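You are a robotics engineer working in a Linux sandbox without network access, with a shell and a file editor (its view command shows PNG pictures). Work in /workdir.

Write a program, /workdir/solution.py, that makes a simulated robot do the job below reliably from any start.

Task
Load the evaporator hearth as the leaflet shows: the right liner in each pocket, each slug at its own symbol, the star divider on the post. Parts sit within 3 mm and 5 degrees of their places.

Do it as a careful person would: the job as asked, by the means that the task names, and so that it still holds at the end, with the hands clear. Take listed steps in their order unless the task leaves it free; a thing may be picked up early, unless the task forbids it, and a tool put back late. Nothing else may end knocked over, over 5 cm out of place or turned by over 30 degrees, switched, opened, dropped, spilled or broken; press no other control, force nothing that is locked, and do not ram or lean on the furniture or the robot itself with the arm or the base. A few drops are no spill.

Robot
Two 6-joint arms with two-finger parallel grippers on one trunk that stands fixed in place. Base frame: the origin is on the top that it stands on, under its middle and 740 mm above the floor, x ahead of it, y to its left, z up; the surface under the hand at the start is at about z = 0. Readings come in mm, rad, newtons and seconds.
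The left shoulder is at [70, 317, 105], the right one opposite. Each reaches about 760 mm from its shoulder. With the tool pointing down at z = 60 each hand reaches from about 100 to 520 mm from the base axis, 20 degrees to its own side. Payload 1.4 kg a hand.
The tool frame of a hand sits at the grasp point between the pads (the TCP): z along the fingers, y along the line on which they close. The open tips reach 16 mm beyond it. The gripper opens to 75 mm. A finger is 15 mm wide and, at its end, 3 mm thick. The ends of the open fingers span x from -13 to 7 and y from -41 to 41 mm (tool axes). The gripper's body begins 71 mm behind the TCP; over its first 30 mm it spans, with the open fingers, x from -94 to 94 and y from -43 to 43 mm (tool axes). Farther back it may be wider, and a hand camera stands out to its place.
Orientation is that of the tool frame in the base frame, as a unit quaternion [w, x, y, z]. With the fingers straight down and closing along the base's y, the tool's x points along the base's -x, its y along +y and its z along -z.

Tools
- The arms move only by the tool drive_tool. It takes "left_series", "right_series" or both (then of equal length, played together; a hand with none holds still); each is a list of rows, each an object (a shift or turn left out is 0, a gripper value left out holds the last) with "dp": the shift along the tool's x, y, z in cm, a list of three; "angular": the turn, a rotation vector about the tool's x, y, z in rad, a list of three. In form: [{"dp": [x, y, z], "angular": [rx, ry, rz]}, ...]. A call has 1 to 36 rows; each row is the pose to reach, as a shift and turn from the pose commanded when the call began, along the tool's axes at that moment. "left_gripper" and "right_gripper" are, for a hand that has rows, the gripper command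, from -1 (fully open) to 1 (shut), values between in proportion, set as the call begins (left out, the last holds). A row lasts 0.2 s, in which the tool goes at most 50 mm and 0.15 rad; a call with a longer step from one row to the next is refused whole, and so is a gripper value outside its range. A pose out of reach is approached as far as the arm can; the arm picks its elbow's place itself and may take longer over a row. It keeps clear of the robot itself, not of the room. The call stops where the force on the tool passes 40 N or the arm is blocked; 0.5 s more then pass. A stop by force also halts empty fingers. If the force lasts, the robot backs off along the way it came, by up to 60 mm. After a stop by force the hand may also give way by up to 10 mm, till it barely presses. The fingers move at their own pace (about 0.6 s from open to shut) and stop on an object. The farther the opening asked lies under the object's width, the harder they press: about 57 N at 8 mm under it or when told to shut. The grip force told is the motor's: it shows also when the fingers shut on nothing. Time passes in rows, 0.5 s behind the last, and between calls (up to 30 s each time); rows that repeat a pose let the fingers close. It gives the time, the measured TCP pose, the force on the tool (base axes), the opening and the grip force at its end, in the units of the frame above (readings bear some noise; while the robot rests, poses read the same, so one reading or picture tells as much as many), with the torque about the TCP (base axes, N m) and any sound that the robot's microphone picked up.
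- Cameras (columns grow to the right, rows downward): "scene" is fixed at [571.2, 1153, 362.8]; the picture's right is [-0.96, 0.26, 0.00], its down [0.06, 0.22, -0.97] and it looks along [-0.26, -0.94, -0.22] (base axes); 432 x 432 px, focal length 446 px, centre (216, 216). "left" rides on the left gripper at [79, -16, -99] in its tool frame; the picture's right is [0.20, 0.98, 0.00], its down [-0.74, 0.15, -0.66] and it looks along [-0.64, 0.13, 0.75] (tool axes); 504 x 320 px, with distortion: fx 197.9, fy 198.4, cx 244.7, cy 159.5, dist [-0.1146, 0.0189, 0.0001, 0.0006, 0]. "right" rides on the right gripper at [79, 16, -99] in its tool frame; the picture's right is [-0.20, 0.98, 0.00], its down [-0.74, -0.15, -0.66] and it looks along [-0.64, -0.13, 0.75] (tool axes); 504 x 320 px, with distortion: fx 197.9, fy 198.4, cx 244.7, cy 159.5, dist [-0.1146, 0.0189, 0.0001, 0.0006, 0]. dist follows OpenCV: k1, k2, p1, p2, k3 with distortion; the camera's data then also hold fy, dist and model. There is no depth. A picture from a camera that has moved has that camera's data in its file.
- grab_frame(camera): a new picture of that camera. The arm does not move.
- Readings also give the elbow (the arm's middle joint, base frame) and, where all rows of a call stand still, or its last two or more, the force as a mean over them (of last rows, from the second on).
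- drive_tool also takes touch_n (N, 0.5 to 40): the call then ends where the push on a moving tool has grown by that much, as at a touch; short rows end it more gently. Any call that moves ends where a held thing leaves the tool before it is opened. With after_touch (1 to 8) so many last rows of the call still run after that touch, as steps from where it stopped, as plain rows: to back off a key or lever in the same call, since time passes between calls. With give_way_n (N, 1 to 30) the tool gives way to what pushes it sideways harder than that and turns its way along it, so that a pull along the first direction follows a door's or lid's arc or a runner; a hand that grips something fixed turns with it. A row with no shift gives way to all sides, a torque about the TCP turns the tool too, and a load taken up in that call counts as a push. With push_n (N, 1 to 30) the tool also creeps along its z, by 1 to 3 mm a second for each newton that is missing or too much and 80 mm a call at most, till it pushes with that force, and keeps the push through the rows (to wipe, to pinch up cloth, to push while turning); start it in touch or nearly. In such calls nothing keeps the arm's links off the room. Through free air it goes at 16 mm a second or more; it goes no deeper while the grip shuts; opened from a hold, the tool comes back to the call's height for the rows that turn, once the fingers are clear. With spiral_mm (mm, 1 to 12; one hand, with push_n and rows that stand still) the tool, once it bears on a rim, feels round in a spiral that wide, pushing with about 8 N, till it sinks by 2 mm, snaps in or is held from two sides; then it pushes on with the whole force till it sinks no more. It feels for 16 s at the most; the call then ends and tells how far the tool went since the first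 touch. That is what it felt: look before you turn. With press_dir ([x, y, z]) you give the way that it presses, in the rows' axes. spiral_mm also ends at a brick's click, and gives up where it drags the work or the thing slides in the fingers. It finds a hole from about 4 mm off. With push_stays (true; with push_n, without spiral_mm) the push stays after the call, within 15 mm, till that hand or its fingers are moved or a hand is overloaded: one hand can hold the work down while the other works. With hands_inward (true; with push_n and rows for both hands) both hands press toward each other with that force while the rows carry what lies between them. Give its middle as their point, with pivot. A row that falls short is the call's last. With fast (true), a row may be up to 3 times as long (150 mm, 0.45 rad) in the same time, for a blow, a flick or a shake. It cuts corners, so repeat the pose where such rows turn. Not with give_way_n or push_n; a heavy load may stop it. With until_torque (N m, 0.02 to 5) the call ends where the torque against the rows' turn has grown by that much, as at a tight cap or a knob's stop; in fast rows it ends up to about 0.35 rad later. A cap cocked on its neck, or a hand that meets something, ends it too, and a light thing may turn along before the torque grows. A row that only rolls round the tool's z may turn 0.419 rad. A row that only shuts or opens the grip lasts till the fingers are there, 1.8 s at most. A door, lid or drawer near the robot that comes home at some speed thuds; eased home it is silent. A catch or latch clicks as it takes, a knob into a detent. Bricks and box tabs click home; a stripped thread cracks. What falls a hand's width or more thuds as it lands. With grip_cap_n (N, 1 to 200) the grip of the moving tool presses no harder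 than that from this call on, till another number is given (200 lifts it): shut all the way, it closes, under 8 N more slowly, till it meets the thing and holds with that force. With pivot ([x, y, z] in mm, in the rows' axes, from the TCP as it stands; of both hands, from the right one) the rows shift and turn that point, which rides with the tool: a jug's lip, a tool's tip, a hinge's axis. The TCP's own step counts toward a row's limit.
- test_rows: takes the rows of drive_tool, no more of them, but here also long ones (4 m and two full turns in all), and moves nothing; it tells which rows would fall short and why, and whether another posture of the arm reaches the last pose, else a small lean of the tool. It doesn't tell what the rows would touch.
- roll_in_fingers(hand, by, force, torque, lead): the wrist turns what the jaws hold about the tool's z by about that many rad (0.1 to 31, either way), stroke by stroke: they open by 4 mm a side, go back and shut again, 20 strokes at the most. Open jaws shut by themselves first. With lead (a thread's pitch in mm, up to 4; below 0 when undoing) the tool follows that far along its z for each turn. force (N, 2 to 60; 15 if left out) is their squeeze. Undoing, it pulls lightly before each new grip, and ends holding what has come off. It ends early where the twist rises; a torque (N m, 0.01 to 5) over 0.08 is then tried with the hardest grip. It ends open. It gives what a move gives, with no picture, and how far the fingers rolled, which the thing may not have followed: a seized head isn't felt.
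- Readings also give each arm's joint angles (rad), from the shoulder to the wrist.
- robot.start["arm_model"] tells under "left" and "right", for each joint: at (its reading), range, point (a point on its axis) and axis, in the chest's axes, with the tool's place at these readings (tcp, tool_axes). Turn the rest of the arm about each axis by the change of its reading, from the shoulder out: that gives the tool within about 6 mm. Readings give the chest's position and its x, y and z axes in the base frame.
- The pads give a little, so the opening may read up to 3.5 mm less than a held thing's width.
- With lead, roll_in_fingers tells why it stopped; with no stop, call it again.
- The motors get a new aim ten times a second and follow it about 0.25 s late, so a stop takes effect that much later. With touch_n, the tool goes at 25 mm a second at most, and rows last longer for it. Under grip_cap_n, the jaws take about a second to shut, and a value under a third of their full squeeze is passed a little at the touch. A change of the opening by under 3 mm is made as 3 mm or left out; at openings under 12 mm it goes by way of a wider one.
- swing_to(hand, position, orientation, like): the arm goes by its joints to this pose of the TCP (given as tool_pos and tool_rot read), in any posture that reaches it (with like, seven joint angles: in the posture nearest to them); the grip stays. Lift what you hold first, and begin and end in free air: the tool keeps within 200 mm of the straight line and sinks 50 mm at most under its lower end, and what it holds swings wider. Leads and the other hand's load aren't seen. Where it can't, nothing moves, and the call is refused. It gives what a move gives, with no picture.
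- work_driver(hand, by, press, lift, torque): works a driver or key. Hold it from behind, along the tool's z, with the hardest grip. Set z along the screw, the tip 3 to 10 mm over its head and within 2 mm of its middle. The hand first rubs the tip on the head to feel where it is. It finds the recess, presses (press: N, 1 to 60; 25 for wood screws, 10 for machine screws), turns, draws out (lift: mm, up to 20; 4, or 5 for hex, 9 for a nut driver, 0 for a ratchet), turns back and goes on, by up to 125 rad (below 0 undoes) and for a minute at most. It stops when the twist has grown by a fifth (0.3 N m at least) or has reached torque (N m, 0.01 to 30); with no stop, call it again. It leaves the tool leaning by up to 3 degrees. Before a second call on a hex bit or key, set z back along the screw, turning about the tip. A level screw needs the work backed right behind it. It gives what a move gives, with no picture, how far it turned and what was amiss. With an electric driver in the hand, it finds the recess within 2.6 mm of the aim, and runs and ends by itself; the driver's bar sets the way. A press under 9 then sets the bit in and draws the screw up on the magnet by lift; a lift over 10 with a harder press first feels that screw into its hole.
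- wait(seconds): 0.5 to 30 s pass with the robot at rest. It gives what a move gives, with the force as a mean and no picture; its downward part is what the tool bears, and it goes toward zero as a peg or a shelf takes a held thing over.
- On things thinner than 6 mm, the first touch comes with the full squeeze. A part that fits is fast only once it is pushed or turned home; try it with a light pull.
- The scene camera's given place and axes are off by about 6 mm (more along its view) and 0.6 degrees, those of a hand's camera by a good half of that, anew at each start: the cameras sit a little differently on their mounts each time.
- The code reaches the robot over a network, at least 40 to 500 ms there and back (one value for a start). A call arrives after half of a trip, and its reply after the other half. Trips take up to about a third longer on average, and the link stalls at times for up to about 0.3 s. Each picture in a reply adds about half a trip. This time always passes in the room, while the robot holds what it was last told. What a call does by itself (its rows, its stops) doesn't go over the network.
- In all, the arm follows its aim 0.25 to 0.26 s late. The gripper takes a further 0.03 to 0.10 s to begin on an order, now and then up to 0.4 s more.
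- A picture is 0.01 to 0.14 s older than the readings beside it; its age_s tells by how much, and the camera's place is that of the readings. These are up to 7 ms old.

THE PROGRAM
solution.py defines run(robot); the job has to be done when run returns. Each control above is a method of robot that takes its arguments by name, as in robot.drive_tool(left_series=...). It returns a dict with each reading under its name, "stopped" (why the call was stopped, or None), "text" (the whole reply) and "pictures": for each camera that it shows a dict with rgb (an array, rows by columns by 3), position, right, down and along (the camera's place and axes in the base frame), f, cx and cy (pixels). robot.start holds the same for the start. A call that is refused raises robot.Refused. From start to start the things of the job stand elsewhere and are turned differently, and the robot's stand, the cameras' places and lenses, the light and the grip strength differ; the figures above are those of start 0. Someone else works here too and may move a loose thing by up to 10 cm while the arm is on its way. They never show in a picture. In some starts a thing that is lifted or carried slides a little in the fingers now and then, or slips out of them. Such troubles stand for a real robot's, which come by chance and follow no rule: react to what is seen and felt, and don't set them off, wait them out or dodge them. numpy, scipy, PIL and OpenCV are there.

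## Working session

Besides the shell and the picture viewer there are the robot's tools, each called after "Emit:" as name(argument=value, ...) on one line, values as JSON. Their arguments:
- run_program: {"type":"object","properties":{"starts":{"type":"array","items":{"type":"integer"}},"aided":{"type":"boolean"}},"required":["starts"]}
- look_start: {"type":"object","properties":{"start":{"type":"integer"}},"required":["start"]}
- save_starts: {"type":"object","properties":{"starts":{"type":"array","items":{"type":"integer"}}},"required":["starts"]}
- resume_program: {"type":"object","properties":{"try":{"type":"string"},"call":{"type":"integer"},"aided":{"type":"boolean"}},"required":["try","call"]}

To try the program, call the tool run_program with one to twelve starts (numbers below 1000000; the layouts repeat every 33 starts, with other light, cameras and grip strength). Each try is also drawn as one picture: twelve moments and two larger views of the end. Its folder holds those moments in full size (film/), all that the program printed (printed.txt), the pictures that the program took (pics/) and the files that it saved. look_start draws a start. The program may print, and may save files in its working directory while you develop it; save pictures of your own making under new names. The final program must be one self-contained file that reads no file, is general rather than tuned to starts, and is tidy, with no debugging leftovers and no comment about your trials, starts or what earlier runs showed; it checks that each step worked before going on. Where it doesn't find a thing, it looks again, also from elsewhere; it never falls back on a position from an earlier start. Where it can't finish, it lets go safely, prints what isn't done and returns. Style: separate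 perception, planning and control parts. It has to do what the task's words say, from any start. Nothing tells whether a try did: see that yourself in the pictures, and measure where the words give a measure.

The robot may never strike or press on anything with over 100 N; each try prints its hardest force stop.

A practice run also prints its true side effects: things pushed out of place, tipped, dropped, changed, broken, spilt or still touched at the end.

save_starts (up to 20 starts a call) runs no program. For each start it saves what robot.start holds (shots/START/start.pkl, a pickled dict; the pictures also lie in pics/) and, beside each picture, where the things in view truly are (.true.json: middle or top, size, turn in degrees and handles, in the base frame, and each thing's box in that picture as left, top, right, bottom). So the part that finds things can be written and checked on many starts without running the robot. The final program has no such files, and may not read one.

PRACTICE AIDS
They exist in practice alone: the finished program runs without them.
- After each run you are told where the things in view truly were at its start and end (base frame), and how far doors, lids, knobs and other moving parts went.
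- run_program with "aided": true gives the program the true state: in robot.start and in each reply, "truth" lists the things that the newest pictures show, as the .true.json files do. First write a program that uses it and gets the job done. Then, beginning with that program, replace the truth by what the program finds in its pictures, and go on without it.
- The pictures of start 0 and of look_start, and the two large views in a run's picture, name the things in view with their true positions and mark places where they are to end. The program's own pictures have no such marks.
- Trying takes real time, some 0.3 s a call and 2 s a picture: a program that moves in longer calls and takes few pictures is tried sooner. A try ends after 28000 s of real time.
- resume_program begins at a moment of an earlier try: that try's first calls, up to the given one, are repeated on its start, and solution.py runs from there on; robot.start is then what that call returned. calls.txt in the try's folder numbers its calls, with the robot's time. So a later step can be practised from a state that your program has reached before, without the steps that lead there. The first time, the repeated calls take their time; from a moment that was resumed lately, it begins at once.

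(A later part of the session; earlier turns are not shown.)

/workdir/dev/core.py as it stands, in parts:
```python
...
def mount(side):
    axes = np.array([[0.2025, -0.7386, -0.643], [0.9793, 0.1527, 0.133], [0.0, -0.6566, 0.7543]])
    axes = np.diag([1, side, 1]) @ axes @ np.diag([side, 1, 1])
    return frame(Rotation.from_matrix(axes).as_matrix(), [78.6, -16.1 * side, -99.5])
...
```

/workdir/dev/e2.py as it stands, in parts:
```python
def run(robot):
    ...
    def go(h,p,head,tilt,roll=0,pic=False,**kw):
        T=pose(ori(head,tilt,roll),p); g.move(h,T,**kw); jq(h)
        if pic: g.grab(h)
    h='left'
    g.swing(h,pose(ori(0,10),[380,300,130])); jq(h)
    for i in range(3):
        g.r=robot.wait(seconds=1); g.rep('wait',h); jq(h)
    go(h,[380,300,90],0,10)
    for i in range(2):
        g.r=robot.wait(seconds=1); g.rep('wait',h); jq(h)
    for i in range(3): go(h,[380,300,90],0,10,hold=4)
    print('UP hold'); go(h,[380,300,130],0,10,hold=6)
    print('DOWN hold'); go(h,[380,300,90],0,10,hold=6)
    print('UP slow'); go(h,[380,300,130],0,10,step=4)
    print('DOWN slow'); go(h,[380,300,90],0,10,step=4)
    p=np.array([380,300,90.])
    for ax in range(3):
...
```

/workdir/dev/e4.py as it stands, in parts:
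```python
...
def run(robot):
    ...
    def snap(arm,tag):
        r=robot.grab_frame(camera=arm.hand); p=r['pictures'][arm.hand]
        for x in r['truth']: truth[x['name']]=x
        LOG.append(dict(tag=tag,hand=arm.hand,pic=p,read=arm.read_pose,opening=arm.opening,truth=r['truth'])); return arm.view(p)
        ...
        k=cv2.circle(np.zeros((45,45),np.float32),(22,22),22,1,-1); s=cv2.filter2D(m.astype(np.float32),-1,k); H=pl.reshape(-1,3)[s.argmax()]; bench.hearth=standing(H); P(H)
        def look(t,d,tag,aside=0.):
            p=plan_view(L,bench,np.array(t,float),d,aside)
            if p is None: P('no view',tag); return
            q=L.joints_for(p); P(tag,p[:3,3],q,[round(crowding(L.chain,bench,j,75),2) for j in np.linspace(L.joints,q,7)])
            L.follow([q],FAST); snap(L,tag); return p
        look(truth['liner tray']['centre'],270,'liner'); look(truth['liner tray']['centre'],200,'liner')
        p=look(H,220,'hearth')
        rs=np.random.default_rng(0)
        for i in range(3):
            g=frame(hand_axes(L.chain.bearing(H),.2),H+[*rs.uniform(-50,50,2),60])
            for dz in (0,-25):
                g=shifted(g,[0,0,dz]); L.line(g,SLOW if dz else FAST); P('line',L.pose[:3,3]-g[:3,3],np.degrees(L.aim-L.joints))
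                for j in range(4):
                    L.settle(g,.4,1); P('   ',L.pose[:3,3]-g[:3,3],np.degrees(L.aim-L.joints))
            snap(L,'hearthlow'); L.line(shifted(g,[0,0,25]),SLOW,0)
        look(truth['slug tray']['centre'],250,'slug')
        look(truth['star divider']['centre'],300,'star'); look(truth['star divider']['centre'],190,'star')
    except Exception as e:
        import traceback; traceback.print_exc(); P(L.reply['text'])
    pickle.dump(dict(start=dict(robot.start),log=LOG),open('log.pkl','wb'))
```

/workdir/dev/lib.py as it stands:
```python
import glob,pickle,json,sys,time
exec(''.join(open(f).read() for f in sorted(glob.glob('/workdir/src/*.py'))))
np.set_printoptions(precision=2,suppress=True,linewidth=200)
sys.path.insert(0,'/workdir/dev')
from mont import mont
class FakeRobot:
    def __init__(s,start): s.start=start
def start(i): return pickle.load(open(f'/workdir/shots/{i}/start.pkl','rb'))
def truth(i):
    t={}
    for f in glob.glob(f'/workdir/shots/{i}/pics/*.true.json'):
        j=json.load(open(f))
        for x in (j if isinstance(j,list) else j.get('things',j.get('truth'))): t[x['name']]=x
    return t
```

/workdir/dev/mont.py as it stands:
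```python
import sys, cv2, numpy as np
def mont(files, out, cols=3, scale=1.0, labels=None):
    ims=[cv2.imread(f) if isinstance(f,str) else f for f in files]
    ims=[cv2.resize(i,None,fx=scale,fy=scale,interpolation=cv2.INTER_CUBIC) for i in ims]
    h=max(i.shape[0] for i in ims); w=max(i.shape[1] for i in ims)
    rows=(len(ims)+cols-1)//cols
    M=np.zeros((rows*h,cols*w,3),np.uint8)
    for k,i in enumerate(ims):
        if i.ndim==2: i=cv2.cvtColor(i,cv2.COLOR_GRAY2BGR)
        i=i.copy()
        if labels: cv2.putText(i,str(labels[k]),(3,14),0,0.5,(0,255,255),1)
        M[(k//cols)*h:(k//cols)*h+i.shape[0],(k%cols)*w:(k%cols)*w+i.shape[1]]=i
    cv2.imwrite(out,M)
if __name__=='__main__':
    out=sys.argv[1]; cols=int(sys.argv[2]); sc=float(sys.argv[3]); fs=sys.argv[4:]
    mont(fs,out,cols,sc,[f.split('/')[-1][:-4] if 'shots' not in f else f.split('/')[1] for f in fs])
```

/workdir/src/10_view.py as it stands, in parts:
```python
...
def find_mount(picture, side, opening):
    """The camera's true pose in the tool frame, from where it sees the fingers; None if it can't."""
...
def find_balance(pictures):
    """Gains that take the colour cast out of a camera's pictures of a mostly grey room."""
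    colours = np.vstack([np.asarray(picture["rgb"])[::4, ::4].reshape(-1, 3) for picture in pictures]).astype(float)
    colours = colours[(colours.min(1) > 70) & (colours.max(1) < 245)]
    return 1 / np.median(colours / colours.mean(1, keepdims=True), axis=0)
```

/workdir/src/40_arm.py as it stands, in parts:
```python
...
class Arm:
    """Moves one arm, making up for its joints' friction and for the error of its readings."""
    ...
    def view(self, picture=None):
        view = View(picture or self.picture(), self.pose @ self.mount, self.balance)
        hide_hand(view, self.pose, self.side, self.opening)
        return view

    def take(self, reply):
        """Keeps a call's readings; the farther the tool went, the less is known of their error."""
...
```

Emit:
run_program(starts=[0], aided=true)

```text
start 0: the program ran to its end; ended at 94 s after 57 calls; force stops 0; side effects: none; picture: runs/009_start0/film.png
truly, at the start (base frame, mm): molybdenum liner middle [554.0, 340.0, 16.0], turned -169.0 degrees; gold slug middle [172.0, 40.0, 16.0], turned -81.0 degrees; graphite liner middle [610.0, 421.0, 16.0], turned -169.0 degrees; titanium slug middle [129.0, 117.0, 16.0], turned -117.0 degrees; alumina liner middle [472.0, 396.0, 16.0], turned -169.0 degrees; germanium slug middle [206.0, 159.0, 16.0], turned -99.0 degrees; graphite liner middle [485.0, 327.0, 16.0], turned -169.0 degrees; aluminium slug middle [112.0, 57.0, 16.0], turned -108.0 degrees; molybdenum liner middle [541.0, 409.0, 16.0], turned -169.0 degrees; copper slug middle [147.0, 176.0, 16.0], turned -126.0 degrees; graphite liner middle [622.0, 353.0, 16.0], turned -169.0 degrees; silica slug middle [189.0, 100.0, 16.0], turned -90.0 degrees; star divider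 middle [272.0, -202.0, 23.0], turned 4.0 degrees; leaflet middle [623.0, 19.0, 133.0], turned -142.0 degrees; slug tray middle [159.0, 108.0, 6.0], turned -106.0 degrees; liner tray middle [547.0, 374.0, 6.0], turned -169.0 degrees
truly, at the end (base frame, mm): molybdenum liner middle [554.0, 340.0, 16.0], turned -169.0 degrees; gold slug middle [172.0, 40.0, 16.0], turned -81.0 degrees; graphite liner middle [610.0, 421.0, 16.0], turned -169.0 degrees; titanium slug middle [129.0, 117.0, 16.0], turned -117.0 degrees; alumina liner middle [472.0, 396.0, 16.0], turned -169.0 degrees; germanium slug middle [206.0, 159.0, 16.0], turned -99.0 degrees; graphite liner middle [485.0, 327.0, 16.0], turned -169.0 degrees; aluminium slug middle [112.0, 57.0, 16.0], turned -108.0 degrees; molybdenum liner middle [541.0, 409.0, 16.0], turned -169.0 degrees; copper slug middle [147.0, 176.0, 16.0], turned -126.0 degrees; graphite liner middle [622.0, 353.0, 16.0], turned -169.0 degrees; silica slug middle [189.0, 100.0, 16.0], turned -90.0 degrees; star divider middle [272.0, -202.0, 23.0], turned 4.0 degrees; glove box middle [-60.0, -647.0, 35.0], turned -131.0 degrees; slug tray middle [159.0, 108.0, 6.0], turned -106.0 degrees; leaflet middle [623.0, 19.0, 133.0], turned -142.0 degrees
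```

```bash
cd /workdir && cat runs/009_start0/out.txt; ls runs/009_start0/pics | head -40; python3 dev/mont.py view/a.png 3 1.0 $(ls runs/009_start0/pics/*left.png | tail -12)
```

```text
[374. 188.  56.]
liner [484.92 364.57 146.51] [-0.15  0.54  1.04  1.26  1.57  0.  ] [0.0, 0.0, 0.0, 0.0, 0.0, 0.0, 0.0]
liner [527.86 371.09 115.  ] [-0.15  0.74  0.83  1.26  1.57  0.  ] [0.0, 0.0, 0.0, 0.0, 0.0, 0.0, 0.0]
hearth [363.62 191.7  161.59] [0.34 0.29 1.34 1.42 1.57 0.  ] [0.0, 0.0, 0.0, 0.0, 0.0, 0.0, 0.0]
line [-0.5   0.12  0.3 ] [ 0.21  0.97  0.76 -0.69  0.55  0.67]
    [-1.5   1.12 -0.3 ] [-0.16  0.95 -0.87  0.27 -0.55  0.69]
    [ 0.8  -0.08  0.4 ] [ 0.12 -0.85 -0.64 -0.74  0.38 -0.5 ]
    [-0.1   0.52  0.2 ] [ 0.03 -0.85  0.77  0.11 -0.53  0.61]
    [ 0.6  -0.18 -0.1 ] [ 0.16 -0.91  0.78 -0.53  0.47 -0.45]
line [-0.2  -0.18 -2.2 ] [ 0.05  1.06  0.19 -0.21 -0.41  0.44]
    [-0.4   0.62 -2.2 ] [ 0.2   1.04 -1.15  0.64  0.4  -0.53]
    [-0.6  -0.08  1.5 ] [ 0.17 -0.79 -0.88  0.16  0.33 -0.53]
    [-0.5   0.22  0.5 ] [ 0.08  1.    0.38 -0.49 -0.37 -0.52]
    [ 1.1  -0.08  0.5 ] [ 0.08  1.    0.51 -0.36  0.32  0.54]
line [ 1.6  -0.55  1.1 ] [ 0.4  -1.11  1.04 -0.82  0.7   0.82]
    [-0.9  -0.55 -1.2 ] [ 0.24 -1.32  0.98 -0.85  0.84  0.78]
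    [ 2.1  -0.95  1.8 ] [ 0.08 -1.35 -0.47 -0.68  0.69 -0.5 ]
    [-1.4  -0.05  0.9 ] [ 0.08 -0.84  0.68  0.25 -0.16  0.73]
    [-1.1   0.65 -0.2 ] [ 0.04  1.17 -0.84  0.31  0.69 -0.5 ]
line [ 0.4  -0.45 -0.2 ] [ 0.13  0.97  0.68 -0.46 -0.02  0.66]
    [ 0.3  -0.65 -0.2 ] [ 0.08  0.97 -0.53  0.34  0.6   0.55]
    [-0.4   0.05 -0.6 ] [ 0.1   0.85 -0.56  0.34 -0.13 -0.53]
    [-0.3   0.05 -0.1 ] [ 0.05 -0.93  0.79 -0.65 -0.13  0.54]
    [-0.3   0.05 -0.1 ] [ 0.05 -0.93  0.79 -0.65 -0.13  0.54]
line [-0.43  0.72 -1.  ] [-0.08  0.89 -0.78  0.43 -0.78 -0.59]
    [-0.53 -0.28  0.4 ] [-0.26  0.78 -0.69  0.21 -0.98 -0.67]
    [-0.73 -1.18 -1.1 ] [-0.37 -0.9   0.6  -0.49 -0.83 -0.78]
    [-0.73  0.62 -0.6 ] [-0.35  0.86 -0.82  0.17  0.58 -0.68]
    [ 0.07 -0.88  0.3 ] [-0.35 -0.91 -0.8  -0.42 -0.57  0.45]
line [-0.53  1.82 -0.1 ] [-0.13  0.95  0.51 -0.51  0.51 -0.45]
    [ 0.17 -0.48  0.2 ] [ 0.18  0.98 -0.85 -0.51 -0.56  0.58]
    [ 0.57 -0.48  0.9 ] [ 0.15 -0.86  0.66 -0.5   0.77  0.67]
    [ 0.37 -0.68 -1.2 ] [ 0.03  0.92  0.5  -0.21  0.65  0.41]
    [ 0.77 -0.28  0.2 ] [ 0.02 -0.82 -0.86  0.33 -0.38 -0.6 ]
slug [153.84 118.   140.14] [ 1.09 -0.09  1.85  1.38  1.57  0.  ] [0.0, 0.0, 0.0, 0.0, 0.0, 0.0, 0.0]
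star [ 234.11 -112.29  178.09] [1.17 0.55 0.92 1.28 1.57 0.  ] [0.0, 0.0, 0.0, 0.0, 0.0, 0.0, 0.0]
star [ 260.97 -175.88  115.  ] [1.17 0.7  0.94 0.99 1.57 0.  ] [0.0, 0.0, 0.0, 0.0, 0.0, 0.0, 0.0]
000_left.json
000_left.png
000_right.json
000_right.png
000_scene.json
000_scene.png
008_left.json
008_left.png
010_left.json
010_left.png
013_left.json
013_left.png
015_left.json
015_left.png
018_left.json
018_left.png
021_left.json
021_left.png
034_left.json
034_left.png
048_left.json
048_left.png
063_left.json
063_left.png
067_left.json
067_left.png
069_left.json
069_left.png
072_left.json
072_left.png
```

View /workdir/view/a.png

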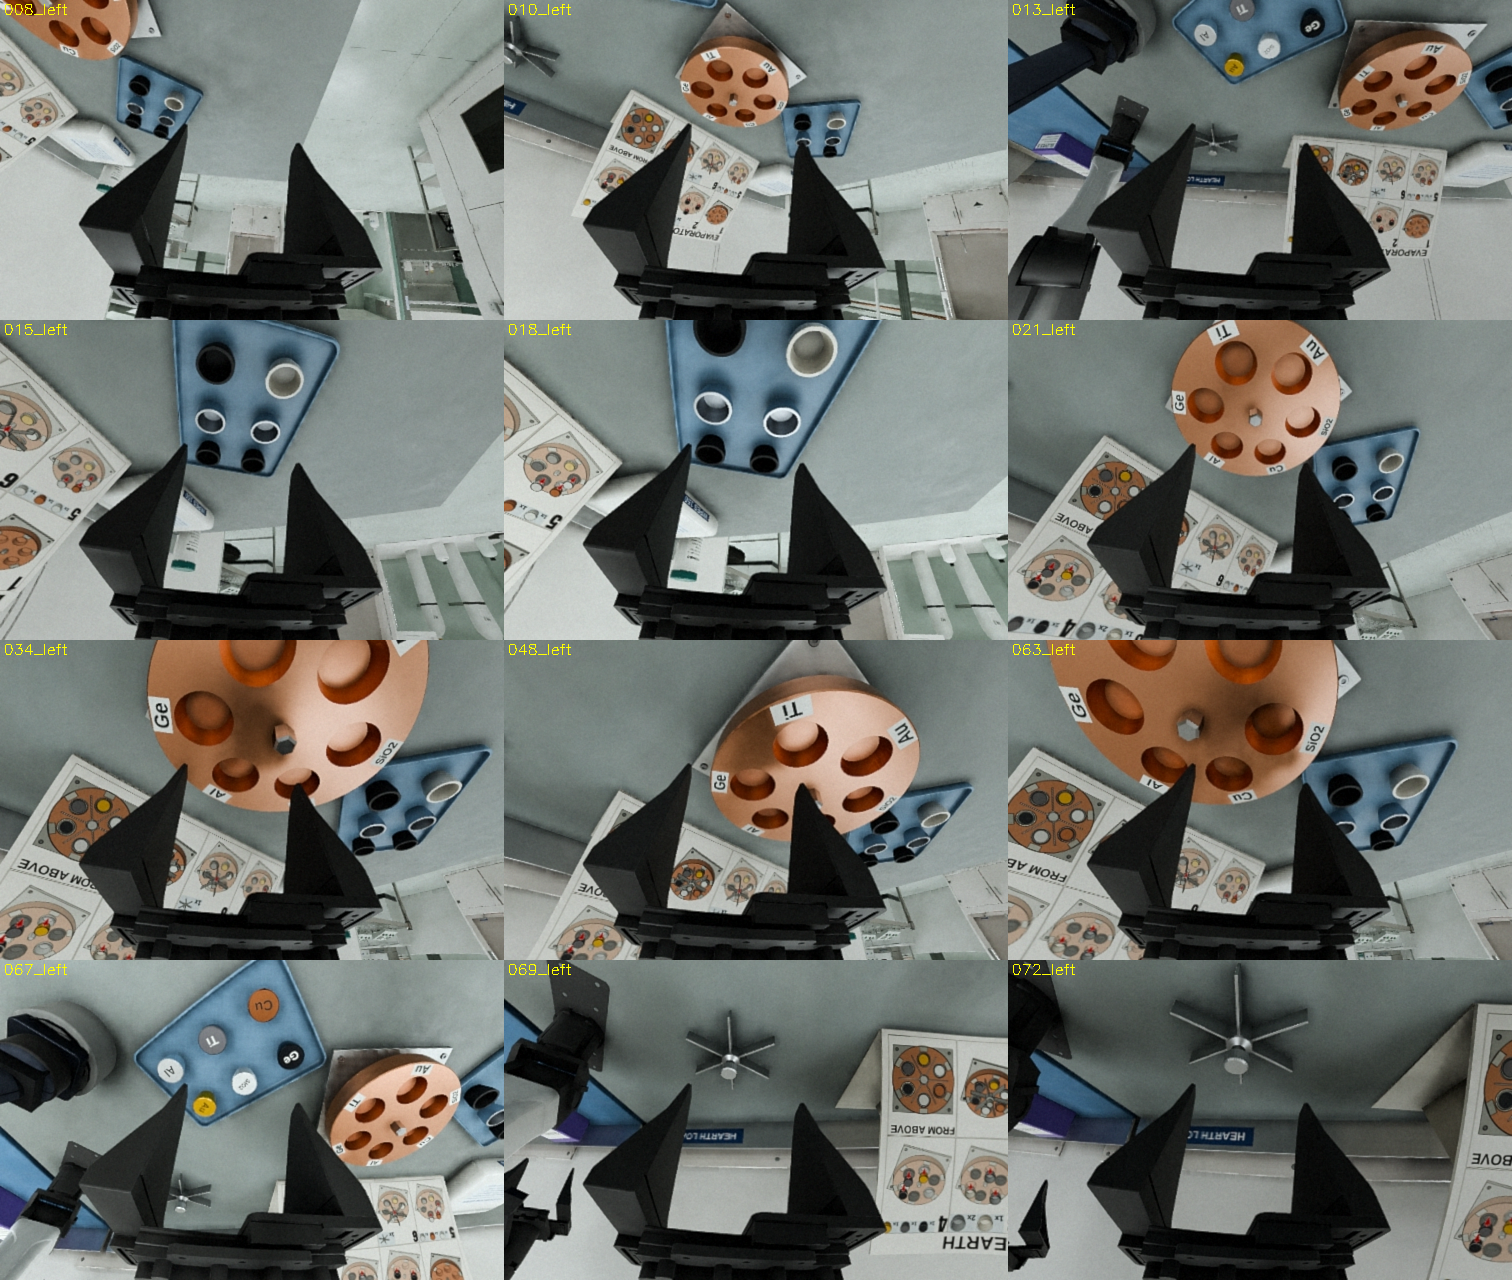

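```bash
cd /workdir && python3 - <<'EOF'
s=open('dev/e4.py').read()
s=s.replace("for i in range(3):","for i in range(2):").replace("for j in range(4):","for j in range(0):").replace("default_rng(0)","default_rng(int(H[0]))")
s=s.replace("look(truth['slug tray']['centre'],250,'slug')","look(truth['slug tray']['centre'],250,'slug'); look(truth['slug tray']['centre'],190,'slug')")
open('dev/e4.py','w').write(s)
EOF
cat src/*.py dev/e4.py > solution.py
```

```text
(no output)
```

Emit:
run_program(starts=[39,52,58,59,63,45,41,43,64,55], aided=true)

```text
start 39: the program ran to its end; ended at 63 s after 32 calls; force stops 0; side effects: none; picture: runs/010_start39/film.png
truly, at the start (base frame, mm): molybdenum liner middle [262.0, 481.0, 16.0], turned -80.0 degrees; gold slug middle [164.0, -36.0, 16.0], turned -75.0 degrees; graphite liner middle [181.0, 537.0, 16.0], turned -80.0 degrees; titanium slug middle [114.0, 36.0, 16.0], turned -111.0 degrees; alumina liner middle [206.0, 400.0, 16.0], turned -80.0 degrees; graphite liner middle [274.0, 412.0, 16.0], turned -80.0 degrees; aluminium slug middle [103.0, -25.0, 16.0], turned -102.0 degrees; molybdenum liner middle [193.0, 468.0, 16.0], turned -80.0 degrees; copper slug middle [124.0, 97.0, 16.0], turned -120.0 degrees; graphite liner middle [250.0, 550.0, 16.0], turned -80.0 degrees; silica slug middle [175.0, 25.0, 16.0], turned -84.0 degrees; star divider middle [385.0, -154.0, 23.0], turned 14.0 degrees; leaflet middle [542.0, 243.0, 133.0], turned -86.0 degrees; liner tray middle [228.0, 475.0, 6.0], turned -80.0 degrees; slug tray middle [144.0, 31.0, 6.0], turned -100.0 degrees; glove box middle [565.0, -650.0, 35.0], turned -86.0 degrees
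truly, at the end (base frame, mm): molybdenum liner middle [262.0, 481.0, 16.0], turned -80.0 degrees; gold slug middle [164.0, -36.0, 16.0], turned -75.0 degrees; graphite liner middle [181.0, 537.0, 16.0], turned -80.0 degrees; titanium slug middle [114.0, 36.0, 16.0], turned -111.0 degrees; alumina liner middle [206.0, 400.0, 16.0], turned -80.0 degrees; graphite liner middle [274.0, 412.0, 16.0], turned -80.0 degrees; aluminium slug middle [103.0, -25.0, 16.0], turned -102.0 degrees; molybdenum liner middle [193.0, 468.0, 16.0], turned -80.0 degrees; copper slug middle [124.0, 97.0, 16.0], turned -120.0 degrees; graphite liner middle [250.0, 550.0, 16.0], turned -80.0 degrees; silica slug middle [175.0, 25.0, 16.0], turned -84.0 degrees; star divider middle [385.0, -154.0, 23.0], turned 14.0 degrees; slug tray middle [144.0, 31.0, 6.0], turned -100.0 degrees; leaflet middle [542.0, 243.0, 133.0], turned -86.0 degrees

start 52: the program ran to its end; ended at 66 s after 32 calls; force stops 0; side effects: none; picture: runs/010_start52/film.png
truly, at the start (base frame, mm): molybdenum liner middle [314.0, 546.0, 16.0], turned -87.0 degrees; gold slug middle [181.0, 5.0, 16.0], turned -91.0 degrees; graphite liner middle [241.0, 613.0, 16.0], turned -87.0 degrees; titanium slug middle [152.0, 88.0, 16.0], turned -127.0 degrees; alumina liner middle [247.0, 473.0, 16.0], turned -87.0 degrees; germanium slug middle [235.0, 117.0, 16.0], turned -109.0 degrees; graphite liner middle [317.0, 476.0, 16.0], turned -87.0 degrees; aluminium slug middle [125.0, 32.0, 16.0], turned -118.0 degrees; molybdenum liner middle [244.0, 543.0, 16.0], turned -87.0 degrees; copper slug middle [179.0, 144.0, 16.0], turned -136.0 degrees; graphite liner middle [310.0, 616.0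, 16.0], turned -87.0 degrees; silica slug middle [208.0, 61.0, 16.0], turned -100.0 degrees; star divider middle [479.0, -32.0, 23.0], turned -70.0 degrees; liner tray middle [279.0, 544.0, 6.0], turned -87.0 degrees; glove box middle [515.0, -600.0, 35.0], turned -86.0 degrees; leaflet middle [498.0, 337.0, 133.0], turned -92.0 degrees
truly, at the end (base frame, mm): graphite liner middle [241.0, 613.0, 16.0], turned -87.0 degrees; titanium slug middle [152.0, 88.0, 16.0], turned -127.0 degrees; aluminium slug middle [125.0, 32.0, 16.0], turned -118.0 degrees; copper slug middle [179.0, 144.0, 16.0], turned -136.0 degrees; star divider middle [479.0, -32.0, 23.0], turned -70.0 degrees; slug tray middle [180.0, 74.0, 6.0], turned -116.0 degrees; leaflet middle [561.0, 350.0, 133.0], turned -90.0 degrees

start 58: the program ran to its end; ended at 58 s after 32 calls; force stops 0; side effects: none; picture: runs/010_start58/film.png
truly, at the start (base frame, mm): molybdenum liner middle [511.0, 447.0, 16.0], turned -127.0 degrees; gold slug middle [173.0, 79.0, 16.0], turned -78.0 degrees; graphite liner middle [497.0, 545.0, 16.0], turned -127.0 degrees; titanium slug middle [126.0, 153.0, 16.0], turned -114.0 degrees; alumina liner middle [413.0, 433.0, 16.0], turned -127.0 degrees; germanium slug middle [200.0, 200.0, 16.0], turned -96.0 degrees; graphite liner middle [469.0, 391.0, 16.0], turned -127.0 degrees; aluminium slug middle [113.0, 93.0, 16.0], turned -105.0 degrees; molybdenum liner middle [455.0, 489.0, 16.0], turned -127.0 degrees; copper slug middle [140.0, 214.0, 16.0], turned -123.0 degrees; graphite liner middle [553.0, 503.0, 16.0], turned -127.0 degrees; silica slug middle [187.0, 139.0, 16.0], turned -87.0 degrees; star divider middle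 [277.0, -140.0, 23.0], turned -77.0 degrees; leaflet middle [619.0, 32.0, 133.0], turned -132.0 degrees; liner tray middle [483.0, 468.0, 6.0], turned -127.0 degrees; slug tray middle [156.0, 146.0, 6.0], turned -103.0 degrees
truly, at the end (base frame, mm): molybdenum liner middle [511.0, 447.0, 16.0], turned -127.0 degrees; gold slug middle [173.0, 79.0, 16.0], turned -78.0 degrees; graphite liner middle [497.0, 545.0, 16.0], turned -127.0 degrees; titanium slug middle [126.0, 153.0, 16.0], turned -114.0 degrees; alumina liner middle [413.0, 433.0, 16.0], turned -127.0 degrees; germanium slug middle [200.0, 200.0, 16.0], turned -96.0 degrees; graphite liner middle [469.0, 391.0, 16.0], turned -127.0 degrees; aluminium slug middle [113.0, 93.0, 16.0], turned -105.0 degrees; molybdenum liner middle [455.0, 489.0, 16.0], turned -127.0 degrees; copper slug middle [140.0, 214.0, 16.0], turned -123.0 degrees; graphite liner middle [553.0, 503.0, 16.0], turned -127.0 degrees; silica slug middle [187.0, 139.0, 16.0], turned -87.0 degrees; star divider middle [277.0, -140.0, 23.0], turned -77.0 degrees; glove box middle [-60.0, -647.0, 35.0], turned -131.0 degrees; slug tray middle [156.0, 146.0, 6.0], turned -103.0 degrees; leaflet middle [619.0, 32.0, 133.0], turned -132.0 degrees

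start 59: the program ran to its end; ended at 59 s after 32 calls; force stops 0; side effects: none; picture: runs/010_start59/film.png
truly, at the start (base frame, mm): molybdenum liner middle [499.0, 301.0, 16.0], turned -133.0 degrees; gold slug middle [184.0, -114.0, 16.0], turned -108.0 degrees; graphite liner middle [495.0, 400.0, 16.0], turned -133.0 degrees; titanium slug middle [181.0, -27.0, 16.0], turned -144.0 degrees; alumina liner middle [400.0, 297.0, 16.0], turned -133.0 degrees; germanium slug middle [268.0, -24.0, 16.0], turned -126.0 degrees; graphite liner middle [451.0, 250.0, 16.0], turned -133.0 degrees; aluminium slug middle [139.0, -72.0, 16.0], turned -135.0 degrees; molybdenum liner middle [447.0, 349.0, 16.0], turned -133.0 degrees; graphite liner middle [546.0, 352.0, 16.0], turned -133.0 degrees; silica slug middle [226.0, -69.0, 16.0], turned -117.0 degrees; star divider middle [343.0, -293.0, 23.0], turned -142.0 degrees; liner tray middle [473.0, 325.0, 6.0], turned -133.0 degrees; slug tray middle [204.0, -48.0, 6.0], turned -133.0 degrees; leaflet middle [536.0, -32.0, 133.0], turned -130.0 degrees; wipe pack middle [795.0, 209.0, 23.0], turned -140.0 degrees
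truly, at the end (base frame, mm): molybdenum liner middle [499.0, 301.0, 16.0], turned -133.0 degrees; gold slug middle [184.0, -114.0, 16.0], turned -108.0 degrees; titanium slug middle [181.0, -27.0, 16.0], turned -144.0 degrees; alumina liner middle [400.0, 297.0, 16.0], turned -133.0 degrees; germanium slug middle [268.0, -24.0, 16.0], turned -126.0 degrees; graphite liner middle [451.0, 250.0, 16.0], turned -133.0 degrees; aluminium slug middle [139.0, -72.0, 16.0], turned -135.0 degrees; silica slug middle [226.0, -69.0, 16.0], turned -117.0 degrees; star divider middle [294.0, -241.0, 23.0], turned -142.0 degrees; slug tray middle [204.0, -48.0, 6.0], turned -133.0 degrees; leaflet middle [536.0, -32.0, 133.0], turned -130.0 degrees; glove box middle [-131.0, -718.0, 35.0], turned -131.0 degrees

start 63: the program ran to its end; ended at 65 s after 32 calls; force stops 0; side effects: none; picture: runs/010_start63/film.png
truly, at the start (base frame, mm): molybdenum liner middle [588.0, 347.0, 16.0], turned -159.0 degrees; gold slug middle [220.0, -54.0, 16.0], turned -111.0 degrees; graphite liner middle [628.0, 437.0, 16.0], turned -159.0 degrees; titanium slug middle [221.0, 34.0, 16.0], turned -147.0 degrees; alumina liner middle [497.0, 387.0, 16.0], turned -159.0 degrees; germanium slug middle [309.0, 33.0, 16.0], turned -129.0 degrees; graphite liner middle [523.0, 321.0, 16.0], turned -159.0 degrees; aluminium slug middle [177.0, -9.0, 16.0], turned -138.0 degrees; molybdenum liner middle [563.0, 412.0, 16.0], turned -159.0 degrees; copper slug middle [266.0, 77.0, 16.0], turned -156.0 degrees; graphite liner middle [653.0, 372.0, 16.0], turned -159.0 degrees; silica slug middle [264.0, -10.0, 16.0], turned -120.0 degrees; star divider middle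 [309.0, -188.0, 23.0], turned 46.0 degrees; slug tray middle [243.0, 12.0, 6.0], turned -136.0 degrees; leaflet middle [617.0, 30.0, 133.0], turned -140.0 degrees; liner tray middle [575.0, 379.0, 6.0], turned -159.0 degrees
truly, at the end (base frame, mm): molybdenum liner middle [588.0, 347.0, 16.0], turned -159.0 degrees; gold slug middle [220.0, -54.0, 16.0], turned -111.0 degrees; graphite liner middle [628.0, 437.0, 16.0], turned -159.0 degrees; titanium slug middle [221.0, 34.0, 16.0], turned -147.0 degrees; alumina liner middle [497.0, 387.0, 16.0], turned -159.0 degrees; germanium slug middle [309.0, 33.0, 16.0], turned -129.0 degrees; graphite liner middle [523.0, 321.0, 16.0], turned -159.0 degrees; aluminium slug middle [177.0, -9.0, 16.0], turned -138.0 degrees; molybdenum liner middle [563.0, 412.0, 16.0], turned -159.0 degrees; copper slug middle [266.0, 77.0, 16.0], turned -156.0 degrees; graphite liner middle [653.0, 372.0, 16.0], turned -159.0 degrees; silica slug middle [264.0, -10.0, 16.0], turned -120.0 degrees; star divider middle [309.0, -188.0, 23.0], turned 46.0 degrees; slug tray middle [243.0, 12.0, 6.0], turned -136.0 degrees; glove box middle [-60.0, -647.0, 35.0], turned -131.0 degrees; leaflet middle [617.0, 30.0, 133.0], turned -140.0 degrees

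start 45: the program ran to its end; ended at 55 s after 32 calls; force stops 0; side effects: none; picture: runs/010_start45/film.png
truly, at the start (base frame, mm): molybdenum liner middle [523.0, 326.0, 16.0], turned -136.0 degrees; gold slug middle [188.0, -39.0, 16.0], turned -101.0 degrees; graphite liner middle [525.0, 425.0, 16.0], turned -136.0 degrees; alumina liner middle [424.0, 328.0, 16.0], turned -136.0 degrees; germanium slug middle [260.0, 62.0, 16.0], turned -119.0 degrees; graphite liner middle [473.0, 278.0, 16.0], turned -136.0 degrees; aluminium slug middle [137.0, -3.0, 16.0], turned -128.0 degrees; molybdenum liner middle [474.0, 377.0, 16.0], turned -136.0 degrees; copper slug middle [209.0, 98.0, 16.0], turned -146.0 degrees; graphite liner middle [573.0, 375.0, 16.0], turned -136.0 degrees; silica slug middle [224.0, 11.0, 16.0], turned -110.0 degrees; star divider middle [374.0, -223.0, 23.0], turned 18.0 degrees; liner tray middle [499.0, 352.0, 6.0], turned -136.0 degrees; leaflet middle [557.0, 58.0, 133.0], turned -128.0 degrees; slug tray middle [199.0, 29.0, 6.0], turned -126.0 degrees
truly, at the end (base frame, mm): molybdenum liner middle [523.0, 326.0, 16.0], turned -136.0 degrees; gold slug middle [188.0, -39.0, 16.0], turned -101.0 degrees; graphite liner middle [525.0, 425.0, 16.0], turned -136.0 degrees; alumina liner middle [424.0, 328.0, 16.0], turned -136.0 degrees; germanium slug middle [260.0, 62.0, 16.0], turned -119.0 degrees; aluminium slug middle [137.0, -3.0, 16.0], turned -128.0 degrees; copper slug middle [209.0, 98.0, 16.0], turned -146.0 degrees; silica slug middle [224.0, 11.0, 16.0], turned -110.0 degrees; star divider middle [374.0, -223.0, 23.0], turned 18.0 degrees; glove box middle [-60.0, -647.0,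 35.0], turned -131.0 degrees; slug tray middle [199.0, 29.0, 6.0], turned -126.0 degrees; leaflet middle [557.0, 58.0, 133.0], turned -128.0 degrees

start 41: the program ran to its end; ended at 30 s after 16 calls; force stops 0; side effects: none; picture: runs/010_start41/film.png
truly, at the start (base frame, mm): molybdenum liner middle [555.0, 269.0, 16.0], turned -133.0 degrees; gold slug middle [129.0, -136.0, 16.0], turned -119.0 degrees; graphite liner middle [551.0, 368.0, 16.0], turned -133.0 degrees; titanium slug middle [142.0, -50.0, 16.0], turned -155.0 degrees; alumina liner middle [456.0, 265.0, 16.0], turned -133.0 degrees; germanium slug middle [229.0, -63.0, 16.0], turned -137.0 degrees; graphite liner middle [508.0, 217.0, 16.0], turned -133.0 degrees; aluminium slug middle [92.0, -86.0, 16.0], turned -146.0 degrees; molybdenum liner middle [504.0, 316.0, 16.0], turned -133.0 degrees; copper slug middle [192.0, -13.0, 16.0], turned -164.0 degrees; graphite liner middle [603.0, 320.0, 16.0], turned -133.0 degrees; silica slug middle [179.0, -100.0, 16.0], turned -128.0 degrees; star divider middle [306.0, -243.0, 23.0], turned -159.0 degrees; liner tray middle [530.0, 292.0, 6.0], turned -133.0 degrees; slug tray middle [161.0, -75.0, 6.0], turned -144.0 degrees; leaflet middle [570.0, -57.0, 133.0], turned -135.0 degrees
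truly, at the end (base frame, mm): molybdenum liner middle [555.0, 269.0, 16.0], turned -133.0 degrees; gold slug middle [129.0, -136.0, 16.0], turned -119.0 degrees; graphite liner middle [551.0, 368.0, 16.0], turned -133.0 degrees; titanium slug middle [142.0, -50.0, 16.0], turned -155.0 degrees; alumina liner middle [456.0, 265.0, 16.0], turned -133.0 degrees; germanium slug middle [229.0, -63.0, 16.0], turned -137.0 degrees; graphite liner middle [508.0, 217.0, 16.0], turned -133.0 degrees; aluminium slug middle [92.0, -86.0, 16.0], turned -146.0 degrees; molybdenum liner middle [504.0, 316.0, 16.0], turned -133.0 degrees; copper slug middle [192.0, -13.0, 16.0], turned -164.0 degrees; graphite liner middle [603.0, 320.0, 16.0], turned -133.0 degrees; silica slug middle [179.0, -100.0, 16.0], turned -128.0 degrees; star divider middle [306.0, -243.0, 23.0], turned -159.0 degrees; leaflet middle [570.0, -57.0, 133.0], turned -135.0 degrees; slug tray middle [161.0, -75.0, 6.0], turned -144.0 degrees; glove box middle [-131.0, -718.0, 35.0], turned -131.0 degrees
Traceback (most recent call last):
  File "solution.py", line 685, in run
    g=shifted(g,[0,0,dz]); L.line(g,SLOW if dz else FAST); P('line',L.pose[:3,3]-g[:3,3],np.degrees(L.aim-L.joints))
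                           ~~~~~~^^^^^^^^^^^^^^^^^^^^^^^^
  File "solution.py", line 644, in line
    raise Trouble(f"the {self.hand} arm can't reach along a straight line")
<run_path>.Trouble: the left arm can't reach along a straight line

start 43: the program ran to its end; ended at 64 s after 32 calls; force stops 0; side effects: none; picture: runs/010_start43/film.png
truly, at the start (base frame, mm): molybdenum liner middle [506.0, 446.0, 16.0], turned -132.0 degrees; gold slug middle [127.0, 90.0, 16.0], turned -118.0 degrees; graphite liner middle [501.0, 545.0, 16.0], turned -132.0 degrees; titanium slug middle [139.0, 176.0, 16.0], turned -154.0 degrees; alumina liner middle [407.0, 441.0, 16.0], turned -132.0 degrees; germanium slug middle [226.0, 164.0, 16.0], turned -136.0 degrees; graphite liner middle [459.0, 394.0, 16.0], turned -132.0 degrees; aluminium slug middle [90.0, 139.0, 16.0], turned -145.0 degrees; molybdenum liner middle [454.0, 493.0, 16.0], turned -132.0 degrees; copper slug middle [189.0, 214.0, 16.0], turned -163.0 degrees; graphite liner middle [553.0, 498.0, 16.0], turned -132.0 degrees; silica slug middle [177.0, 127.0, 16.0], turned -127.0 degrees; star divider middle [277.0, -210.0, 23.0], turned 134.0 degrees; leaflet middle [529.0, 30.0, 133.0], turned -132.0 degrees; liner tray middle [480.0, 469.0, 6.0], turned -132.0 degrees
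truly, at the end (base frame, mm): molybdenum liner middle [506.0, 446.0, 16.0], turned -132.0 degrees; gold slug middle [127.0, 90.0, 16.0], turned -118.0 degrees; graphite liner middle [501.0, 545.0, 16.0], turned -132.0 degrees; titanium slug middle [139.0, 176.0, 16.0], turned -154.0 degrees; alumina liner middle [407.0, 441.0, 16.0], turned -132.0 degrees; germanium slug middle [226.0, 164.0, 16.0], turned -136.0 degrees; graphite liner middle [459.0, 394.0, 16.0], turned -132.0 degrees; aluminium slug middle [90.0, 139.0, 16.0], turned -145.0 degrees; molybdenum liner middle [454.0, 493.0, 16.0], turned -132.0 degrees; copper slug middle [189.0, 214.0, 16.0], turned -163.0 degrees; graphite liner middle [553.0, 498.0, 16.0], turned -132.0 degrees; silica slug middle [177.0, 127.0, 16.0], turned -127.0 degrees; star divider middle [277.0, -210.0, 23.0], turned 134.0 degrees; glove box middle [-60.0, -647.0, 35.0], turned -131.0 degrees; leaflet middle [529.0, 30.0, 133.0], turned -132.0 degrees; slug tray middle [157.0, 151.0, 6.0], turned -143.0 degrees

start 64: the program ran to its end; ended at 64 s after 32 calls; force stops 0; side effects: none; picture: runs/010_start64/film.png
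truly, at the start (base frame, mm): molybdenum liner middle [520.0, 393.0, 16.0], turned -124.0 degrees; gold slug middle [175.0, 12.0, 16.0], turned -117.0 degrees; graphite liner middle [501.0, 490.0, 16.0], turned -124.0 degrees; titanium slug middle [186.0, 99.0, 16.0], turned -153.0 degrees; alumina liner middle [423.0, 373.0, 16.0], turned -124.0 degrees; graphite liner middle [481.0, 335.0, 16.0], turned -124.0 degrees; aluminium slug middle [137.0, 61.0, 16.0], turned -144.0 degrees; molybdenum liner middle [462.0, 432.0, 16.0], turned -124.0 degrees; copper slug middle [234.0, 138.0, 16.0], turned -162.0 degrees; graphite liner middle [559.0, 451.0, 16.0], turned -124.0 degrees; silica slug middle [224.0, 51.0, 16.0], turned -126.0 degrees; star divider middle [248.0, -193.0, 23.0], turned 37.0 degrees; liner tray middle [491.0, 412.0, 6.0], turned -124.0 degrees; leaflet middle [538.0, 70.0, 133.0], turned -139.0 degrees; slug tray middle [205.0, 75.0, 6.0], turned -142.0 degrees
truly, at the end (base frame, mm): molybdenum liner middle [520.0, 393.0, 16.0], turned -124.0 degrees; gold slug middle [175.0, 12.0, 16.0], turned -117.0 degrees; graphite liner middle [501.0, 490.0, 16.0], turned -124.0 degrees; titanium slug middle [186.0, 99.0, 16.0], turned -153.0 degrees; alumina liner middle [423.0, 373.0, 16.0], turned -124.0 degrees; graphite liner middle [481.0, 335.0, 16.0], turned -124.0 degrees; aluminium slug middle [137.0, 61.0, 16.0], turned -144.0 degrees; molybdenum liner middle [462.0, 432.0, 16.0], turned -124.0 degrees; copper slug middle [234.0, 138.0, 16.0], turned -162.0 degrees; graphite liner middle [559.0, 451.0, 16.0], turned -124.0 degrees; silica slug middle [224.0, 51.0, 16.0], turned -126.0 degrees; star divider middle [248.0, -193.0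, 23.0], turned 37.0 degrees; glove box middle [-60.0, -647.0, 35.0], turned -131.0 degrees; slug tray middle [205.0, 75.0, 6.0], turned -142.0 degrees; leaflet middle [538.0, 70.0, 133.0], turned -139.0 degrees

start 55: the program ran to its end; ended at 54 s after 32 calls; force stops 0; side effects: none; picture: runs/010_start55/film.png
truly, at the start (base frame, mm): molybdenum liner middle [547.0, 401.0, 16.0], turned -127.0 degrees; gold slug middle [127.0, 35.0, 16.0], turned -121.0 degrees; graphite liner middle [534.0, 499.0, 16.0], turned -127.0 degrees; titanium slug middle [144.0, 121.0, 16.0], turned -157.0 degrees; alumina liner middle [449.0, 388.0, 16.0], turned -127.0 degrees; germanium slug middle [230.0, 105.0, 16.0], turned -139.0 degrees; graphite liner middle [505.0, 346.0, 16.0], turned -127.0 degrees; aluminium slug middle [92.0, 86.0, 16.0], turned -148.0 degrees; molybdenum liner middle [492.0, 444.0, 16.0], turned -127.0 degrees; copper slug middle [195.0, 156.0, 16.0], turned -166.0 degrees; graphite liner middle [590.0, 457.0, 16.0], turned -127.0 degrees; silica slug middle [178.0, 70.0, 16.0], turned -130.0 degrees; star divider middle [250.0, -84.0, 23.0], turned -135.0 degrees; liner tray middle [520.0, 423.0, 6.0], turned -127.0 degrees; slug tray middle [161.0, 95.0, 6.0], turned -146.0 degrees; leaflet middle [617.0, 35.0, 133.0], turned -135.0 degrees
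truly, at the end (base frame, mm): molybdenum liner middle [547.0, 401.0, 16.0], turned -127.0 degrees; gold slug middle [127.0, 35.0, 16.0], turned -121.0 degrees; graphite liner middle [534.0, 499.0, 16.0], turned -127.0 degrees; titanium slug middle [144.0, 121.0, 16.0], turned -157.0 degrees; alumina liner middle [449.0, 388.0, 16.0], turned -127.0 degrees; germanium slug middle [230.0, 105.0, 16.0], turned -139.0 degrees; graphite liner middle [505.0, 346.0, 16.0], turned -127.0 degrees; aluminium slug middle [92.0, 86.0, 16.0], turned -148.0 degrees; molybdenum liner middle [492.0, 444.0, 16.0], turned -127.0 degrees; copper slug middle [195.0, 156.0, 16.0], turned -166.0 degrees; graphite liner middle [590.0, 457.0, 16.0], turned -127.0 degrees; silica slug middle [178.0, 70.0, 16.0], turned -130.0 degrees; star divider middle [250.0, -84.0, 23.0], turned -135.0 degrees; slug tray middle [161.0, 95.0, 6.0], turned -146.0 degrees; glove box middle [-60.0, -647.0, 35.0], turned -131.0 degrees; leaflet middle [617.0, 35.0, 133.0], turned -135.0 degrees
```

```bash
cd /workdir && head -3 runs/010_*/out.txt | cut -c1-150; cat >> dev/lib.py <<'EOF'
def load(run):
    d=pickle.load(open(f'/workdir/runs/{run}/log.pkl','rb'))
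    L=Arm(FakeRobot(d['start']),'left'); L.mount=find_mount(d['start']['pictures']['left'],1,75)
    L.balance=find_balance([e['pic'] for e in d['log'][:3]])
    return d,L
def at(arm,e):
    q=np.roll(Rotation.from_matrix(e['read'][:3,:3]).as_quat(),1)
    arm.take({f'{arm.hand}_tool_pos':e['read'][:3,3],f'{arm.hand}_tool_rot':q,f'{arm.hand}_opening':e['opening'],'stopped':None,'text':''})
def img(v): return np.ascontiguousarray((np.clip(v,0,1)*255).astype(np.uint8)[...,::-1])
def sheet(ims,out,cols):
    h=max(i.shape[0] for i in ims); w=max(i.shape[1] for i in ims); rows=(len(ims)+cols-1)//cols
    S=np.zeros((rows*h,cols*w,3),np.uint8)
    for k,i in enumerate(ims):
        if i.ndim==2: i=np.dstack([i]*3)
        S[k//cols*h:k//cols*h+i.shape[0],k%cols*w:k%cols*w+i.shape[1]]=i
    cv2.imwrite(out,S)
def text(im,s,xy=(2,11),c=(0,255,255)): cv2.putText(im,str(s),(int(xy[0]),int(xy[1])),0,.38,c,1,cv2.LINE_AA); return im
RUNS=[p.split('/')[-2] for p in sorted(glob.glob('/workdir/runs/009*/log.pkl')+glob.glob('/workdir/runs/010*/log.pkl'))]
EOF
cat > /tmp/t.py <<'EOF'
exec(open('/workdir/dev/lib.py').read())
ims=[]
for r in RUNS:
    d,L=load(r); e=d['log'][1]; at(L,e); v=L.view(e['pic']); ims.append(text(img(v.rgb)[:250],r)); print(r,L.balance,L.mount[:3,3])
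sheet(ims,'view/a.png',3)
EOF
python3 /tmp/t.py
```

```text
==> runs/010_start39/out.txt <==
[282. 228.  56.]
liner [215.21 461.67 158.79] [-0.81 -0.01  1.7   1.45  1.57  0.  ] [0.0, 0.0, 0.0, 0.0, 0.0, 0.0, 0.0]
liner [232.71 479.91 115.  ] [-0.81  0.08  1.78  1.28  1.57  0.  ] [0.0, 0.0, 0.0, 0.0, 0.0, 0.0, 0.0]

==> runs/010_start41/out.txt <==
[ 442. -100.   56.]
liner [481.55 292.82 152.08] [ 0.02  0.64  0.85  1.45  1.57 -0.  ] [0.0, 0.0, 0.0, 0.0, 0.0, 0.0, 0.0]
liner [519.28 292.18 115.  ] [ 0.02  0.83  0.68  1.43  1.57 -0.  ] [0.0, 0.0, 0.0, 0.0, 0.0, 0.0, 0.0]

==> runs/010_start43/out.txt <==
[370. 204.  56.]
liner [435.05 450.91 152.08] [-0.38  0.54  1.01  1.39  1.57 -0.  ] [0.0, 0.0, 0.0, 0.0, 0.0, 0.0, 0.0]
liner [470.05 465.   115.  ] [-0.38  0.7   0.9   1.34  1.57 -0.  ] [0.0, 0.0, 0.0, 0.0, 0.0, 0.0, 0.0]

==> runs/010_start45/out.txt <==
[406. 180.  56.]
liner [450.88 346.3  152.08] [-0.12  0.49  1.09  1.36  1.57  0.  ] [0.0, 0.0, 0.0, 0.0, 0.0, 0.0, 0.0]
liner [488.35 350.74 115.  ] [-0.12  0.64  1.    1.3   1.57  0.  ] [0.0, 0.0, 0.0, 0.0, 0.0, 0.0, 0.0]

==> runs/010_start52/out.txt <==
[486. 196.  56.]
liner [256.54 518.97 156.19] [-0.84  0.17  1.51  1.37  1.57  0.  ] [0.0, 0.0, 0.0, 0.0, 0.0, 0.0, 0.0]
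liner [283.54 549.06 115.  ] [-0.84  0.42  1.36  1.36  1.57  0.  ] [0.0, 0.0, 0.0, 0.0, 0.0, 0.0, 0.0]

==> runs/010_start55/out.txt <==
[366. 192.  56.]
liner [459.34 406.77 146.51] [-0.26  0.46  1.17  1.22  1.57 -0.  ] [0.0, 0.0, 0.0, 0.0, 0.0, 0.0, 0.0]
liner [501.29 417.99 115.  ] [-0.26  0.65  1.    1.2   1.57 -0.  ] [0.0, 0.0, 0.0, 0.0, 0.0, 0.0, 0.0]

==> runs/010_start58/out.txt <==
[370. 196.  56.]
liner [437.97 450.11 152.08] [-0.38  0.55  0.99  1.4   1.57 -0.  ] [0.0, 0.0, 0.0, 0.0, 0.0, 0.0, 0.0]
liner [473.04 464.04 115.  ] [-0.38  0.72  0.87  1.35  1.57 -0.  ] [0.0, 0.0, 0.0, 0.0, 0.0, 0.0, 0.0]

==> runs/010_start59/out.txt <==
[286. 148.  56.]
liner [424.63 322.06 152.08] [-0.06  0.36  1.28  1.31  1.57 -0.  ] [0.0, 0.0, 0.0, 0.0, 0.0, 0.0, 0.0]
liner [471.03 324.88 115.  ] [-0.06  0.67  0.96  1.41  1.57 -0.  ] [0.0, 0.0, 0.0, 0.0, 0.0, 0.0, 0.0]

==> runs/010_start63/out.txt <==
[330. 192.  56.]
liner [512.92 369.52 146.51] [-0.15  0.71  0.77  1.37  1.57 -0.  ] [0.0, 0.0, 0.0, 0.0, 0.0, 0.0, 0.0]
liner [547.5 374.8 115. ] [-0.15  0.71  0.9   1.13  1.57 -0.  ] [0.0, 0.0, 0.0, 0.0, 0.0, 0.0, 0.0]

==> runs/010_start64/out.txt <==
[374. 204.  56.]
liner [444.1  399.81 152.08] [-0.25  0.5   1.07  1.37  1.57  0.  ] [0.0, 0.0, 0.0, 0.0, 0.0, 0.0, 0.0]
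liner [480.62 409.3  115.  ] [-0.25  0.66  0.97  1.31  1.57  0.  ] [0.0, 0.0, 0.0, 0.0, 0.0, 0.0, 0.0]
009_start0 [1.03 0.97 1.  ] [ 77.99 -14.62 -97.21]
010_start39 [0.98 0.98 1.04] [  78.1   -18.48 -101.04]
010_start41 [0.95 0.99 1.06] [  79.77  -18.41 -103.88]
010_start43 [0.99 0.97 1.04] [  81.65  -19.47 -102.88]
010_start45 [0.95 0.99 1.07] [  78.26  -14.44 -102.33]
010_start52 [0.99 0.97 1.04] [ 79.56 -17.03 -94.78]
010_start55 [0.99 0.98 1.03] [  77.93  -10.57 -100.51]
010_start58 [1.   0.99 1.01] [  80.02  -16.58 -103.41]
010_start59 [0.97 0.98 1.05] [  81.14  -18.25 -101.97]
010_start63 [0.98 0.98 1.04] [  81.6   -15.58 -104.85]
010_start64 [0.99 0.98 1.03] [ 76.19 -13.06 -96.75]
```

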